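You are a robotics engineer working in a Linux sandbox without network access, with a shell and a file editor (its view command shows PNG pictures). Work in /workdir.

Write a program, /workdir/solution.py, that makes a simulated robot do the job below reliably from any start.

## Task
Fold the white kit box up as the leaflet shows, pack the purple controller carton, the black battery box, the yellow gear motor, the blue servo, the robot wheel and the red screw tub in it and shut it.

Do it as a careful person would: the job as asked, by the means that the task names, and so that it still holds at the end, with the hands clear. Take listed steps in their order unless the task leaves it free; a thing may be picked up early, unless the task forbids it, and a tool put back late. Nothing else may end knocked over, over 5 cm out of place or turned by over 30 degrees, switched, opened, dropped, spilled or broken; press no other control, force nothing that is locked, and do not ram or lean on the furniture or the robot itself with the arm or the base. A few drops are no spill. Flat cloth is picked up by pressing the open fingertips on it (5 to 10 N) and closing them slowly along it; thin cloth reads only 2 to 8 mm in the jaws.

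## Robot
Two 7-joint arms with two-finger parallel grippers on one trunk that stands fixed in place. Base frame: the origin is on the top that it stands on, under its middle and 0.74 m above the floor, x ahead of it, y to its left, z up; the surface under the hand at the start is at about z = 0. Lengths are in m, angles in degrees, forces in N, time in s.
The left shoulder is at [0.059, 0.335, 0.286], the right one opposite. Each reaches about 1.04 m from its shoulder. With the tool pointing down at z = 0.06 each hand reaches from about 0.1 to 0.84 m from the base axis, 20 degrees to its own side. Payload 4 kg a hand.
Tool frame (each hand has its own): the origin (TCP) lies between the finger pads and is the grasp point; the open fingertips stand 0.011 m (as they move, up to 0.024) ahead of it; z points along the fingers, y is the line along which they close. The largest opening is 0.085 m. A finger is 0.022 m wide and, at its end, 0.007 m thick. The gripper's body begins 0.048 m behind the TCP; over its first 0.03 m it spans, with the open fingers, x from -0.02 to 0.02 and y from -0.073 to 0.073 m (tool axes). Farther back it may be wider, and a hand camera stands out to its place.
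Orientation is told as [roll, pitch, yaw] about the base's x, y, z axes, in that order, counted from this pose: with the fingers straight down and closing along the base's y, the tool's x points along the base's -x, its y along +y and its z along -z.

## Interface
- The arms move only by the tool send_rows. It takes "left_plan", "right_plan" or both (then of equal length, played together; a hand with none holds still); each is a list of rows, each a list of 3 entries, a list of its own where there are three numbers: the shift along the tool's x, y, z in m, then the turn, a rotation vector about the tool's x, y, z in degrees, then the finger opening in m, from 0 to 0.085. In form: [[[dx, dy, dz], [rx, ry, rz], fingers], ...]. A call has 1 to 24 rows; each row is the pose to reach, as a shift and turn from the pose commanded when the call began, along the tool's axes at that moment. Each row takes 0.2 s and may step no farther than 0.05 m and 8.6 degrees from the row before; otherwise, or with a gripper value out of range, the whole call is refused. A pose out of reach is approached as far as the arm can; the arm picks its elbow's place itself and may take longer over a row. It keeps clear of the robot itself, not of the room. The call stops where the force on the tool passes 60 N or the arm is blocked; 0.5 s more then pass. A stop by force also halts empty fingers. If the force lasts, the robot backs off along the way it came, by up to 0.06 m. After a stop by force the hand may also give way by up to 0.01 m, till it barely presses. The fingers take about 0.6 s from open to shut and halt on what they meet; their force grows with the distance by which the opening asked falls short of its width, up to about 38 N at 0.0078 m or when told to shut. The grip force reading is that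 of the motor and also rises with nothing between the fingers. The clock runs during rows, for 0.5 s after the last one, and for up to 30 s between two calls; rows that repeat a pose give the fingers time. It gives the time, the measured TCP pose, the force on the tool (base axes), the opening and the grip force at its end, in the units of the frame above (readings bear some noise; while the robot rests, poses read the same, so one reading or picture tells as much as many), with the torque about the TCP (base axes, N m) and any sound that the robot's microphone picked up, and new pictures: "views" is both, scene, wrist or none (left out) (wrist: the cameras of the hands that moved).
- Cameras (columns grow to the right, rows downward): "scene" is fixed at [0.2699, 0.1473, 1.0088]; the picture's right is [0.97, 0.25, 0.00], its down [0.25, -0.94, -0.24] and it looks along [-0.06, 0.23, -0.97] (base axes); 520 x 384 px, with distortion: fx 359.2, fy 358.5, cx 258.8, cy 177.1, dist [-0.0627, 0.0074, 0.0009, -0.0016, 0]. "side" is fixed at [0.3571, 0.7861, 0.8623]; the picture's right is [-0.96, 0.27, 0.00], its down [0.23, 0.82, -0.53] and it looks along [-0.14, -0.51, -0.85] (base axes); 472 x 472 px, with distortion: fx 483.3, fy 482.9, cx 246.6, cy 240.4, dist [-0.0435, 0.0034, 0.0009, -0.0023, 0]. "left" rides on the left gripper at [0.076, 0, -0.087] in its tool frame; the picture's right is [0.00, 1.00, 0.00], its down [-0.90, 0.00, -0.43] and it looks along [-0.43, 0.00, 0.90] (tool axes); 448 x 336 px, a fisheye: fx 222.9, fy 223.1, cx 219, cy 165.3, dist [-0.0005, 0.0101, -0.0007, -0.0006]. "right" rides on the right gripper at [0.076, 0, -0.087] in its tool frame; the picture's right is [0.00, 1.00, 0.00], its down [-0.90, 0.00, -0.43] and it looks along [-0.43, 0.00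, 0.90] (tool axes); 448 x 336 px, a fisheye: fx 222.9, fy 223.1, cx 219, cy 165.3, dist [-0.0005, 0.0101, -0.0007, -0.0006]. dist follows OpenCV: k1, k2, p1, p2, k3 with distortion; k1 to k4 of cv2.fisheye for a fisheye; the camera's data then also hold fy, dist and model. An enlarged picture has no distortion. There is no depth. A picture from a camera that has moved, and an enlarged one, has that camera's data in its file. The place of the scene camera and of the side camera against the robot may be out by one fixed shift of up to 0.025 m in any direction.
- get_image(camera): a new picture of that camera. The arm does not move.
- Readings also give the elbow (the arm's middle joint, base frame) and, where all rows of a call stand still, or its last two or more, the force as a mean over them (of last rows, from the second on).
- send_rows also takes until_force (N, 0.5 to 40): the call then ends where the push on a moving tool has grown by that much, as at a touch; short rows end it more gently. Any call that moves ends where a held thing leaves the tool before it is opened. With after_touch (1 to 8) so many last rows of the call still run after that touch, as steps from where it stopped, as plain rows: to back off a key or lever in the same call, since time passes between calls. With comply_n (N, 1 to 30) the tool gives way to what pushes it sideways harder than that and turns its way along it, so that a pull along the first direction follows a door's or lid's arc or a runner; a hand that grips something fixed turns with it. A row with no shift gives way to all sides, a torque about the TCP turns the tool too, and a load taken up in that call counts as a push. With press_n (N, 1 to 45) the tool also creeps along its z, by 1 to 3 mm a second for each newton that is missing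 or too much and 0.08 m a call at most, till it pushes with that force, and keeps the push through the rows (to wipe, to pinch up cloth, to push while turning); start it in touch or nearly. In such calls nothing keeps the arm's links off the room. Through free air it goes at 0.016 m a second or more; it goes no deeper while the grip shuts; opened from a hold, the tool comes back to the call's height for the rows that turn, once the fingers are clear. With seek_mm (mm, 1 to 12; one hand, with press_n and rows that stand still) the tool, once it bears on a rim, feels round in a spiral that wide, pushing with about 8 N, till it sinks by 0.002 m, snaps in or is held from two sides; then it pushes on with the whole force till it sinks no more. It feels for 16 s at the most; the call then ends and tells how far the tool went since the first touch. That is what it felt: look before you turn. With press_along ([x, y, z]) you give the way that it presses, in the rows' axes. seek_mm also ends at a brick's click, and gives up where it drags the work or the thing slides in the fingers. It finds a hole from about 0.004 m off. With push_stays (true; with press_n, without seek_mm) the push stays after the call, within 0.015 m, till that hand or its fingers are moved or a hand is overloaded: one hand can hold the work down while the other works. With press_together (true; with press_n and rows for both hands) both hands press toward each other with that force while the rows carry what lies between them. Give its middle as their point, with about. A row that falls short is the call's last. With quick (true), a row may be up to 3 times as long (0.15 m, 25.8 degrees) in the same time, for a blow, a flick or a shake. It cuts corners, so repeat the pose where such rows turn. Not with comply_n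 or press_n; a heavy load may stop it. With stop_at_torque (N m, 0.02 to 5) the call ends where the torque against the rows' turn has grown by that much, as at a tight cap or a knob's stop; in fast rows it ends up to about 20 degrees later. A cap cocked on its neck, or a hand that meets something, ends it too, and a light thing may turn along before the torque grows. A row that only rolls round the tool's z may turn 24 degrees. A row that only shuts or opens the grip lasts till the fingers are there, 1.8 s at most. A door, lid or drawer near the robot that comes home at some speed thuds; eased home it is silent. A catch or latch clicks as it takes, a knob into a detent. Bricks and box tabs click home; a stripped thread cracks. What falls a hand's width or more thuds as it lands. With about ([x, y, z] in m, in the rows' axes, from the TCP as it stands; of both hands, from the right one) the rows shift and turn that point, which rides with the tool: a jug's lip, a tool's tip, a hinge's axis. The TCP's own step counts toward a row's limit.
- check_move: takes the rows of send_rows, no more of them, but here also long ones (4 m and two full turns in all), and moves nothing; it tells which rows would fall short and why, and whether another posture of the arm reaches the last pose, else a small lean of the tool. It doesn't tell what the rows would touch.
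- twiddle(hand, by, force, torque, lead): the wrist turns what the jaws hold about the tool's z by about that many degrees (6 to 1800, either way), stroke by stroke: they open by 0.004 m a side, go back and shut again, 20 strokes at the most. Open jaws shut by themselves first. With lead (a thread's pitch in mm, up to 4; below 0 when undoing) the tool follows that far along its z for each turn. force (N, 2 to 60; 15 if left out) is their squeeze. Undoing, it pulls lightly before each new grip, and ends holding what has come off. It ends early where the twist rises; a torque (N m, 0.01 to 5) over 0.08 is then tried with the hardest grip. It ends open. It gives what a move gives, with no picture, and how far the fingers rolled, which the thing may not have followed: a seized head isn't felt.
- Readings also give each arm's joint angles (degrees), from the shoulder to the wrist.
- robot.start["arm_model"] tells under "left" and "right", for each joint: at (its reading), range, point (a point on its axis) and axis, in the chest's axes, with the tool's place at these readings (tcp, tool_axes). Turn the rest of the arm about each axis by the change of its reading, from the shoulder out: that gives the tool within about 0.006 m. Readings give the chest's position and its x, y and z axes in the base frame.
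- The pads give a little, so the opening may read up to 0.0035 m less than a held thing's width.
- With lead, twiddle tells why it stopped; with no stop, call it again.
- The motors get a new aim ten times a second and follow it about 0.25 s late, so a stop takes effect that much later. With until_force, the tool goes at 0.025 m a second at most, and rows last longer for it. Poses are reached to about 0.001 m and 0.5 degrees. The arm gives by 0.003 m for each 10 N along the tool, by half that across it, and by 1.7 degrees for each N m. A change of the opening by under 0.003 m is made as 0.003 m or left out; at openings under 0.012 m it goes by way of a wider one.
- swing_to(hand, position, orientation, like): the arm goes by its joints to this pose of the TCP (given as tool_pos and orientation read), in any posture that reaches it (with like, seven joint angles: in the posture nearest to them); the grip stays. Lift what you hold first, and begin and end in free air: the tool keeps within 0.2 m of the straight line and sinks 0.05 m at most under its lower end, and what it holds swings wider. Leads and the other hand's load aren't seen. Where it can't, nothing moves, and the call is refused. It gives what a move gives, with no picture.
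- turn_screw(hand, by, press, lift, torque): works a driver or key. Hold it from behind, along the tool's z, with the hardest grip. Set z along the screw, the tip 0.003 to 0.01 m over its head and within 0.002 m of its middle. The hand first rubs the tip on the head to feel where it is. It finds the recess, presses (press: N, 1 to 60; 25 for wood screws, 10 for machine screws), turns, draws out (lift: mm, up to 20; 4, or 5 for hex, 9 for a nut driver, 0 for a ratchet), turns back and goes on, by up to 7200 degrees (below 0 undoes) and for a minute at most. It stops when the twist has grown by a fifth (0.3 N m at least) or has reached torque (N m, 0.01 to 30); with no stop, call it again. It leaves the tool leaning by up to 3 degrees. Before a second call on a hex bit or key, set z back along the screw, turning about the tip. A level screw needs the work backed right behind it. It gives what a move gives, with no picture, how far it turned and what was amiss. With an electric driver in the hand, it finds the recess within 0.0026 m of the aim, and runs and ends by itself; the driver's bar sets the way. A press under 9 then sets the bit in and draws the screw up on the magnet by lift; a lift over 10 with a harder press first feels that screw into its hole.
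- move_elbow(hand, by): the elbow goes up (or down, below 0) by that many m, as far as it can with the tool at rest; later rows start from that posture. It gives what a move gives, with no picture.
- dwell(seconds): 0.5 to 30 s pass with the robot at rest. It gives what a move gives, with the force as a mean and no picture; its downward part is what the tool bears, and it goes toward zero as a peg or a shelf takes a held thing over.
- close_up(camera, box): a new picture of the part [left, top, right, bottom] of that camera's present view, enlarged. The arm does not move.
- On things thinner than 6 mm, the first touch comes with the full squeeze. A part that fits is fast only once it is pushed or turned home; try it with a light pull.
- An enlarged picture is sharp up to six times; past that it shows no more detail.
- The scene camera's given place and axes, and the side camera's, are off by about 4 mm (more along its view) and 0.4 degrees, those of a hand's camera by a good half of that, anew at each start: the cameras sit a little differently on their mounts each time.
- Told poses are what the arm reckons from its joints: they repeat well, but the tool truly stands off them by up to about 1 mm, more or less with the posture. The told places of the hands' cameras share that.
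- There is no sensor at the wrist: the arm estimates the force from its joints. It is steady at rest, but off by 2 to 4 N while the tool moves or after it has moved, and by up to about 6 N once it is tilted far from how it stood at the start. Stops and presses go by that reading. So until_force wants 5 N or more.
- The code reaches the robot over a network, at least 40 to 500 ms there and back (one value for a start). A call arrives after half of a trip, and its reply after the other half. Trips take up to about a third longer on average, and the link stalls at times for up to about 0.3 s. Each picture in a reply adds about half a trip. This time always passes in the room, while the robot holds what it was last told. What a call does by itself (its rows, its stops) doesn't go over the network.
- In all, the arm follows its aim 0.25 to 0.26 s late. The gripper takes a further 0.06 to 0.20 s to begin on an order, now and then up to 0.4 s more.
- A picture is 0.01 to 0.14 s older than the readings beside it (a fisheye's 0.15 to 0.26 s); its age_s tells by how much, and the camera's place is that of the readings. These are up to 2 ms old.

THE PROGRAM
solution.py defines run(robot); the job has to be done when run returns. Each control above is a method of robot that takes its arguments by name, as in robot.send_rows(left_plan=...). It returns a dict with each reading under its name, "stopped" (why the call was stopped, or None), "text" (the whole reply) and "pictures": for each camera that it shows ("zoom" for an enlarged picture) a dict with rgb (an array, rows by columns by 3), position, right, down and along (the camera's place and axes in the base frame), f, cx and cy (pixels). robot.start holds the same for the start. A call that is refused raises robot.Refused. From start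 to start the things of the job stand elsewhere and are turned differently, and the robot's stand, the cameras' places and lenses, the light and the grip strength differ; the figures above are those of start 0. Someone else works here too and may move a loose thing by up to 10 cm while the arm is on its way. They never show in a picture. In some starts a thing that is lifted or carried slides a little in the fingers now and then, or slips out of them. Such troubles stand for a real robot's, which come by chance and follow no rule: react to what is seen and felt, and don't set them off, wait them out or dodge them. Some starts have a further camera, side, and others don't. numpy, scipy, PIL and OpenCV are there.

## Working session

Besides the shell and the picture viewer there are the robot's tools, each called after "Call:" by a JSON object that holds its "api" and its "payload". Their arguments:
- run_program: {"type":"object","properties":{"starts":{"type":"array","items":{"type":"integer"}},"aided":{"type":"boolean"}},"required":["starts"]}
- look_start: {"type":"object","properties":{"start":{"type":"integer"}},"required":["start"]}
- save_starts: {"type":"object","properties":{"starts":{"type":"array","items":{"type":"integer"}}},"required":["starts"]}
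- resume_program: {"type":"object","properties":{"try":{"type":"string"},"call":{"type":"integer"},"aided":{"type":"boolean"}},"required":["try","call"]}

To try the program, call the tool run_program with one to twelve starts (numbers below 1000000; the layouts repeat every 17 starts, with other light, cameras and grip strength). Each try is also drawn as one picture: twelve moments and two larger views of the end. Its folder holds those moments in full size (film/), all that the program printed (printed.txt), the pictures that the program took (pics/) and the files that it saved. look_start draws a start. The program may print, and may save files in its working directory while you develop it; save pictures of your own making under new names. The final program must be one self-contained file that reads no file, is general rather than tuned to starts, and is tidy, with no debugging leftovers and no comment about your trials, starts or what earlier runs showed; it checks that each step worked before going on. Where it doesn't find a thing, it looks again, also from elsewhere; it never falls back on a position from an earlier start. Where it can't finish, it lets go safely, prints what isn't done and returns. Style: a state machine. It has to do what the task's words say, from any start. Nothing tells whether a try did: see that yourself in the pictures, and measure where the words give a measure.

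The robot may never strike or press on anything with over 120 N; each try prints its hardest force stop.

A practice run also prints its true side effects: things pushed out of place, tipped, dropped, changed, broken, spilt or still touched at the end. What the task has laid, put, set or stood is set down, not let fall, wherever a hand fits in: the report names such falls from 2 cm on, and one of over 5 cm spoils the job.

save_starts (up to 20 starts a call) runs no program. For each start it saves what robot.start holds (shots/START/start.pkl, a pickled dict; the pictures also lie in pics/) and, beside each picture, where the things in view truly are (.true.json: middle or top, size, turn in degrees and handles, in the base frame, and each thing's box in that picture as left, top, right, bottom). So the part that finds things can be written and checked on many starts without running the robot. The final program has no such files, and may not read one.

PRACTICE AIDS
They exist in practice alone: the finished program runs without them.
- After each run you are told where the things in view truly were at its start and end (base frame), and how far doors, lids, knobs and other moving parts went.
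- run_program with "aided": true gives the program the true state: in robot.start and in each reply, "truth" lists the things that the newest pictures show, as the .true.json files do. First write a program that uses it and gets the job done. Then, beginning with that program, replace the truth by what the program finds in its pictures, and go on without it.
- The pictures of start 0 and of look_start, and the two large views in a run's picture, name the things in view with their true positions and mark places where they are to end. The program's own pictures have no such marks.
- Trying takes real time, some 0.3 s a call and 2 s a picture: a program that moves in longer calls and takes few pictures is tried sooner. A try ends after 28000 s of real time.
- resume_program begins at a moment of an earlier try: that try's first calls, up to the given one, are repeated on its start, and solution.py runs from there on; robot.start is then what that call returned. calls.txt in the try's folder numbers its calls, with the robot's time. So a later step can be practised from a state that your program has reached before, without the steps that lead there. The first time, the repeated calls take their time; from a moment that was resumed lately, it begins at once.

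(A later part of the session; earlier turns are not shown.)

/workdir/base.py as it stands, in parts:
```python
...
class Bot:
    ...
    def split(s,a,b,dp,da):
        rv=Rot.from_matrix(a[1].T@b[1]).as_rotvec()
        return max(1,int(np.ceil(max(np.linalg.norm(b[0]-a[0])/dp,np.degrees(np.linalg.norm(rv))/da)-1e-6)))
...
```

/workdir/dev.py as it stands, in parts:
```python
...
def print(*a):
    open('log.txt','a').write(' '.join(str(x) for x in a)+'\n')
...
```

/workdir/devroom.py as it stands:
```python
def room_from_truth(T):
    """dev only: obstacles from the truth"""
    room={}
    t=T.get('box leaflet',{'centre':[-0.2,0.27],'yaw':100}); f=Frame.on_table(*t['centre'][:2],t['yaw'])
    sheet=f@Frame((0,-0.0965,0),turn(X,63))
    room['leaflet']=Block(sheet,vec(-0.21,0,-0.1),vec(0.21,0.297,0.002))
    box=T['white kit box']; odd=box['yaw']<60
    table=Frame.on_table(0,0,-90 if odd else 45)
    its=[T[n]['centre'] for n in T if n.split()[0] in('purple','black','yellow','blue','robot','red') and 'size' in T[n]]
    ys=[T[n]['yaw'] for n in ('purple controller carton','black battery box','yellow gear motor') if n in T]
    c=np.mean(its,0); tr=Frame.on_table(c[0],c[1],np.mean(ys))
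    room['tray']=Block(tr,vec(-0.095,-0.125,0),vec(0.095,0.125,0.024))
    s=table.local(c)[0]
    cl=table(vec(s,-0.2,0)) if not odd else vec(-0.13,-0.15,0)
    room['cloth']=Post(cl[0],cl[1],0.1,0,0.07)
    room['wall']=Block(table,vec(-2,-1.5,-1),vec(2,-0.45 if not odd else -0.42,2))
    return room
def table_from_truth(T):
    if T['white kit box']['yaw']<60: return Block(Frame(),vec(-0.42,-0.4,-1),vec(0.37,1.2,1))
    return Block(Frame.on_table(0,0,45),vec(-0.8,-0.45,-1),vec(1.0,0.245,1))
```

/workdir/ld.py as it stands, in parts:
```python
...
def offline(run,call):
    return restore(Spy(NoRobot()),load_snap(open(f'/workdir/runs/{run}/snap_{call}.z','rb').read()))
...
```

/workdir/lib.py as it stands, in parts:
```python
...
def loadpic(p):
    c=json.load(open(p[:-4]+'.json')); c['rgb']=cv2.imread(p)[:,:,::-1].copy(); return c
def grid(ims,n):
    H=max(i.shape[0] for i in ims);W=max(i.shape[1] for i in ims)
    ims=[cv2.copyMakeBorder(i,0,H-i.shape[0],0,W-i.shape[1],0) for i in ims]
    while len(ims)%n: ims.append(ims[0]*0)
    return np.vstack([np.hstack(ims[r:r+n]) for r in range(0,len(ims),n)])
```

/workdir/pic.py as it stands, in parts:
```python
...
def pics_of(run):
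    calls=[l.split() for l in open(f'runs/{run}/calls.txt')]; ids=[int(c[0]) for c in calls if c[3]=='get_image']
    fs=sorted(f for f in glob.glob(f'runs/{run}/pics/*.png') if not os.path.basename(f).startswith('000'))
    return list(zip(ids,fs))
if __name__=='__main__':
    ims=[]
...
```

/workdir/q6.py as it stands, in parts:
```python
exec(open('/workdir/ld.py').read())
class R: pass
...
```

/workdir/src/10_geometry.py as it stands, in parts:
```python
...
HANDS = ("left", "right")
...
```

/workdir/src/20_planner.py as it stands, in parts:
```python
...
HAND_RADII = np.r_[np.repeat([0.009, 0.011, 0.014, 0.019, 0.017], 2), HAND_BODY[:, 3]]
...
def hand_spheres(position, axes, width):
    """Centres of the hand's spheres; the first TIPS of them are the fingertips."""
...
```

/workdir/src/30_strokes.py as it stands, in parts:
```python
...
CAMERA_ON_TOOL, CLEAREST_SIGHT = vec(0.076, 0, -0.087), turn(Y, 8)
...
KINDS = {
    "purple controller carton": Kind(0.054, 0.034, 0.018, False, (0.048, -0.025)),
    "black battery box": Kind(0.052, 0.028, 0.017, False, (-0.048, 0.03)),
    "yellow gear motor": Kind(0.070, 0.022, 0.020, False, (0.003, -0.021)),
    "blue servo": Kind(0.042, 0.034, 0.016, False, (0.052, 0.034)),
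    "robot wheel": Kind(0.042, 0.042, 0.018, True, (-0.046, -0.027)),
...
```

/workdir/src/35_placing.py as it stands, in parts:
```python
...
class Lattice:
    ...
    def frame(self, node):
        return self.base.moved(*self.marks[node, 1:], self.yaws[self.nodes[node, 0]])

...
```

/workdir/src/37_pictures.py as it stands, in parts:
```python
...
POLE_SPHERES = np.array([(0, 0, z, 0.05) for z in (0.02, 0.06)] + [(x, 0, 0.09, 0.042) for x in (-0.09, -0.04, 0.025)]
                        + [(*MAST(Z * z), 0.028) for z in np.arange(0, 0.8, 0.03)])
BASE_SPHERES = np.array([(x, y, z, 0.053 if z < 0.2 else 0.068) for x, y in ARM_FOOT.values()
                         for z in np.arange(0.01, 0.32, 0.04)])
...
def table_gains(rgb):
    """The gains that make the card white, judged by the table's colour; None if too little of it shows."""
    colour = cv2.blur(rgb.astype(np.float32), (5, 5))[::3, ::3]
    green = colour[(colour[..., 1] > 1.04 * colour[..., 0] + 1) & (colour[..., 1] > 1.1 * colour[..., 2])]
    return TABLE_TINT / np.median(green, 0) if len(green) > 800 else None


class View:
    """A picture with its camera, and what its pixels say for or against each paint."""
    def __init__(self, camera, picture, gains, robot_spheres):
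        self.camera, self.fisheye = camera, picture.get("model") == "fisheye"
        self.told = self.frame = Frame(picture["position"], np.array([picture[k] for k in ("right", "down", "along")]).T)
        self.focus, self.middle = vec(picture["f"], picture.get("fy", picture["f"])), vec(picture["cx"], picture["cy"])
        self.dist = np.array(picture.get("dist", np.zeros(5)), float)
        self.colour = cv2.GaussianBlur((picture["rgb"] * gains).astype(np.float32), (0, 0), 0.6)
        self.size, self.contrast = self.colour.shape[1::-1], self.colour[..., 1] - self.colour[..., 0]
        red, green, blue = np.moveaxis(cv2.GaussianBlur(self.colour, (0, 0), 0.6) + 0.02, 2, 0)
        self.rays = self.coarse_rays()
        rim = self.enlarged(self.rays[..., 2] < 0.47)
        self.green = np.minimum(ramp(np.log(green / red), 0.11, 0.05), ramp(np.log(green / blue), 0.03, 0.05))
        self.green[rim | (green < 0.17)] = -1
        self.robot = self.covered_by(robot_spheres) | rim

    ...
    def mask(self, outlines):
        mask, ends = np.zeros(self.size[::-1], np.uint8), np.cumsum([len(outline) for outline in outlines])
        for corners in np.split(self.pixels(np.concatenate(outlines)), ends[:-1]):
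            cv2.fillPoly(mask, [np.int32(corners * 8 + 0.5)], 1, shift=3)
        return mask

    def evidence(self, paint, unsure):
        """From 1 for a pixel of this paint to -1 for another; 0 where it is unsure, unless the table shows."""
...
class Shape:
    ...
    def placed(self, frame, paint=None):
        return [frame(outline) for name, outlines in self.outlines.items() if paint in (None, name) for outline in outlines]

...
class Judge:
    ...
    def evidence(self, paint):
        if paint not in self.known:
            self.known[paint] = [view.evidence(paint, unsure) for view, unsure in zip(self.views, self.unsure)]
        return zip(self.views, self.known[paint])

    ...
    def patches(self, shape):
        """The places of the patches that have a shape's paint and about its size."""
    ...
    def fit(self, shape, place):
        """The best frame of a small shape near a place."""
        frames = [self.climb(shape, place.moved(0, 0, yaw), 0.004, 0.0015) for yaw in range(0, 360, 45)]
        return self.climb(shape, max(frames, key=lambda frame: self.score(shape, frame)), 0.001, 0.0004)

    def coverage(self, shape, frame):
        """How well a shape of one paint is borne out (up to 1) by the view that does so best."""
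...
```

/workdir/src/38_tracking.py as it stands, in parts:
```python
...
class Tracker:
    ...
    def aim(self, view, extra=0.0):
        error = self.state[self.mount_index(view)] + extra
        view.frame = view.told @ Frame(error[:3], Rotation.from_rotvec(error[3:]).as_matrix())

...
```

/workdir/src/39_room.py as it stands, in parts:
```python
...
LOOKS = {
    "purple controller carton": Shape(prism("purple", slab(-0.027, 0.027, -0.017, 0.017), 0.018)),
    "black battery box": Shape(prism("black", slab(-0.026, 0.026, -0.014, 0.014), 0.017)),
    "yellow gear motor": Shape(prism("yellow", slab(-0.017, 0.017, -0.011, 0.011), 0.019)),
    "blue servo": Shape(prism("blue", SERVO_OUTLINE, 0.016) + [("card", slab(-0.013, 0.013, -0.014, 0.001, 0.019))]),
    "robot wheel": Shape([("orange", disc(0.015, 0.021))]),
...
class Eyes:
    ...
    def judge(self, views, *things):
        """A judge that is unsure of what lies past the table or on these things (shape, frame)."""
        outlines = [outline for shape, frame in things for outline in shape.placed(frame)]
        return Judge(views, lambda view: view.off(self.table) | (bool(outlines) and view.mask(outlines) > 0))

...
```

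View /workdir/v/a.png

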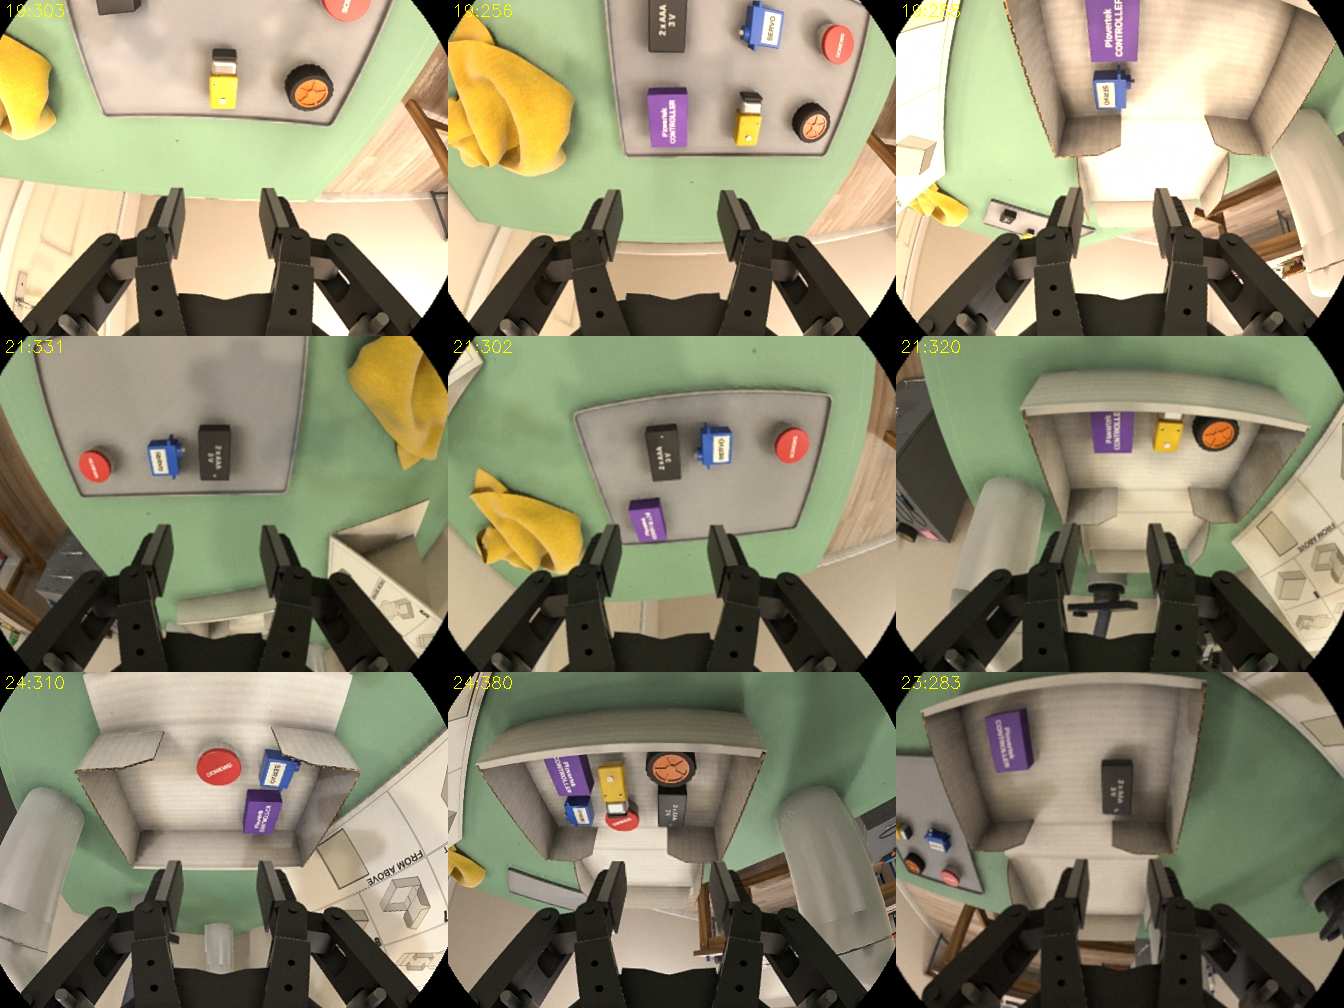

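```bash
cd /workdir && cat > v8.py <<'E'
# v8.py run:call:item ... evidence + fit in a picture of a run
exec(open('/workdir/ld.py').read()); import pic,os,re
def view_at(run,call,cam=None):
    snaps=sorted(int(f.split('_')[-1][:-2]) for f in glob.glob(f'runs/{run}/snap_*.z')); j=offline(run,max(s for s in snaps if s<=call))
    c,f=[(c,f) for c,f in pic.pics_of(run) if c>=call and (cam in f if cam else 'left' in f or 'right' in f)][0]; p=lib.loadpic(f); cam=f.split('_')[-1][:-4]
    sph=np.r_[POLE_SPHERES,BASE_SPHERES]
    if cam in HANDS:
        A=np.array([p[k] for k in('right','down','along')]).T@np.array([[0,1,0],[-0.9,0,-0.43],[-0.43,0,0.9]]); A=Rotation.from_matrix(A).as_matrix()
        sph=np.r_[sph,np.c_[hand_spheres(np.array(p['position'])-A@CAMERA_ON_TOOL,A,np.array(float(os.environ.get('WD',0.05)))),HAND_RADII]]
    g=table_gains(p['rgb']); v=View(cam,p,j.eyes.gains[cam] if g is None else g,sph); j.eyes.tracker.aim(v); return j,v
if __name__=='__main__':
    tiles=[]
    for a in sys.argv[1:]:
        run,call,it=a.split(':'); run='%03d_start%s'%(int(run.split('_')[0]),run.split('_')[1]); j,v=view_at(run,int(call)); name=[n for n in KINDS if it in n][0]
        t=j.eyes.table; print(a,'table',(t.frame.origin@t.frame.axes+np.array([[-1],[1]])*t.half)[:,:2].T.round(2).tolist(),'tray',(j.eyes.tray.origin@t.frame.axes)[:2])
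        sh=LOOKS[name]; judge=j.eyes.judge([v]); ev=list(judge.evidence(sh.paint))[0][1]; m=np.zeros_like(ev)
        for p in judge.patches(sh): f=judge.fit(sh,p); print('  ',f.origin[:2],round(judge.coverage(sh,f),2)); m+=v.mask(sh.placed(f))
        tiles+=[np.clip(v.colour[...,::-1]*255,0,255).astype(np.uint8),np.dstack([ev*127+127,ev*127+127,np.minimum(m,1)*255]).astype(np.uint8)]
    cv2.imwrite('v/a.png',cv2.resize(lib.grid(tiles,4),None,fx=0.7,fy=0.7))
E
python3 v8.py 49_24:312:motor 49_20:269:motor 49_19:302:motor 49_19:286:servo
```

```text
49_24:312:motor table [[-0.41, 1.1], [-0.43, 0.27]] tray [0.8283 0.0813]
   [0.5652 0.694 ] 0.61
49_20:269:motor table [[-0.41, 1.1], [-0.42, 0.27]] tray [0.8351 0.0808]
   [0.5854 0.6823] 0.6
49_19:302:motor table [[-0.41, 1.11], [-0.43, 0.27]] tray [0.8184 0.0609]
   [0.8039 0.4806] 0.67
49_19:286:servo table [[-0.41, 1.11], [-0.43, 0.27]] tray [0.8184 0.0609]
```

```bash
cd /workdir && ls && wc -l src/* && cat mk.sh R.sh F.sh L.sh
```

```text
C.sh
F.sh
L.sh
R.sh
base.py
dev.py
devmodel.py
devroom.py
e1.py
e10.py
e11.py
e12.py
e13.py
e14.py
e15.py
e16.py
e17.py
e18.py
e19.py
e2.py
e20.py
e21.py
e22.py
e23.py
e24.py
e25.py
e26.py
e2b.py
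e3.py
e4.py
e5.py
e6.py
e7.py
e8.py
e9.py
geo0.py
ld.py
lib.py
mk.sh
mos.py
o1.txt
o2.txt
p1.py
pic.py
pics
q1.py
q2.py
q3.py
q4.py
q5.py
q6.py
rooms
rooms.py
runs
s1.py
s2.py
s3.py
s4.py
sheet.py
shots
sim.py
solution.py
src
src_bak1
src_bak2
src_bak3
src_bak4
start0
t1.py
t2.py
t3.py
t4.py
t5.py
t6.py
top.py
v
v1.py
v2.py
v3.py
v4.py
v5.py
v6.py
v7.py
v8.py
   195 src/10_geometry.py
   396 src/20_planner.py
   287 src/30_strokes.py
    79 src/33_steps.py
   172 src/35_placing.py
   273 src/37_pictures.py
   145 src/38_tracking.py
   190 src/39_room.py
   163 src/40_motion.py
   412 src/50_job.py
  2312 total
#!/bin/bash
cd /workdir; cat src/[1-5]*.py dev.py "$@" > solution.py; python3 -c "import ast;ast.parse(open('solution.py').read())"
#!/bin/bash
# ./R.sh 042_start3 187 [eN.py] : build solution.py that resumes from a snapshot
cd /workdir; d=runs/$1; c=$2; shift 2
cat src/[1-5]*.py dev.py "$@" > solution.py; echo "SNAP='$(base64 -w0 $d/snap_$c.z)'" >> solution.py
python3 -c "import ast;ast.parse(open('solution.py').read())"; sed -n "${c}p" $d/calls.txt
#!/bin/bash
# short log: states, verdicts, troubles
n=${1:-$(ls runs | tail -1 | cut -c1-3)}
for d in runs/${n}_${2:-*}; do python3 - "$d" <<'P'
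import sys,re
L=open(sys.argv[1]+'/log.txt').read().splitlines(); out=[]; ab=lambda k:''.join(w[0] for w in k.split())
for l in L:
    m=re.match(r'([A-Z_]+) (.*?) t=(\d+) call=(\d+)',l)
    if m:
        st,step,t,c=m.groups()
        if st in("CHECK","STOW","SHUT"): continue
        out.append({'FOLD':'','FETCH':'+'}.get(st,st.lower()+':')+(ab(step) if st in('FOLD','FETCH') else '')+'@'+c)
    elif l.startswith('   ->'):
        if 'FAILED' in l: out.append('\n  !!'+l.strip()[:170]+'\n')
    elif re.match(r'     [a-z]+ (seen|unseen) ',l):
        e=re.search(r'err (\S+?),(\S+?),',l)
        if e and max(abs(float(x)) for x in e.groups())>3.5 and len(out)>1 and ' seen' in l: out.append('\n  ?'+l.strip()[:150]+'\n')
    elif l.startswith('     item'):
        e=re.search(r'err (\S+?),(\S+?),(\S+)',l)
        if 'False' in l or 'TILT' in l or e and (max(abs(float(x)) for x in e.groups()[:2])>4 or abs(float(e.group(3)))>9): out.append('\n  ?'+l.strip()[:150]+'\n')
    elif l.startswith('     move') and 'None' not in l or l.startswith('   cpu') or l.startswith('   refused swing'): pass
    else: out.append('\n  '+l.strip()[:(12 if l.startswith('END') else 200)]+'\n')
print('#',sys.argv[1],re.sub(r'\n\s*\n','\n',' '.join(out)).rstrip())
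P
done
#!/bin/bash
n=${1:-$(ls runs | tail -1 | cut -c1-3)}
for d in runs/${n}_*; do echo "# $d"; cat $d/log.txt 2>/dev/null | sed 's/ \[\]$//' | cut -c1-${W:-160}; done
```

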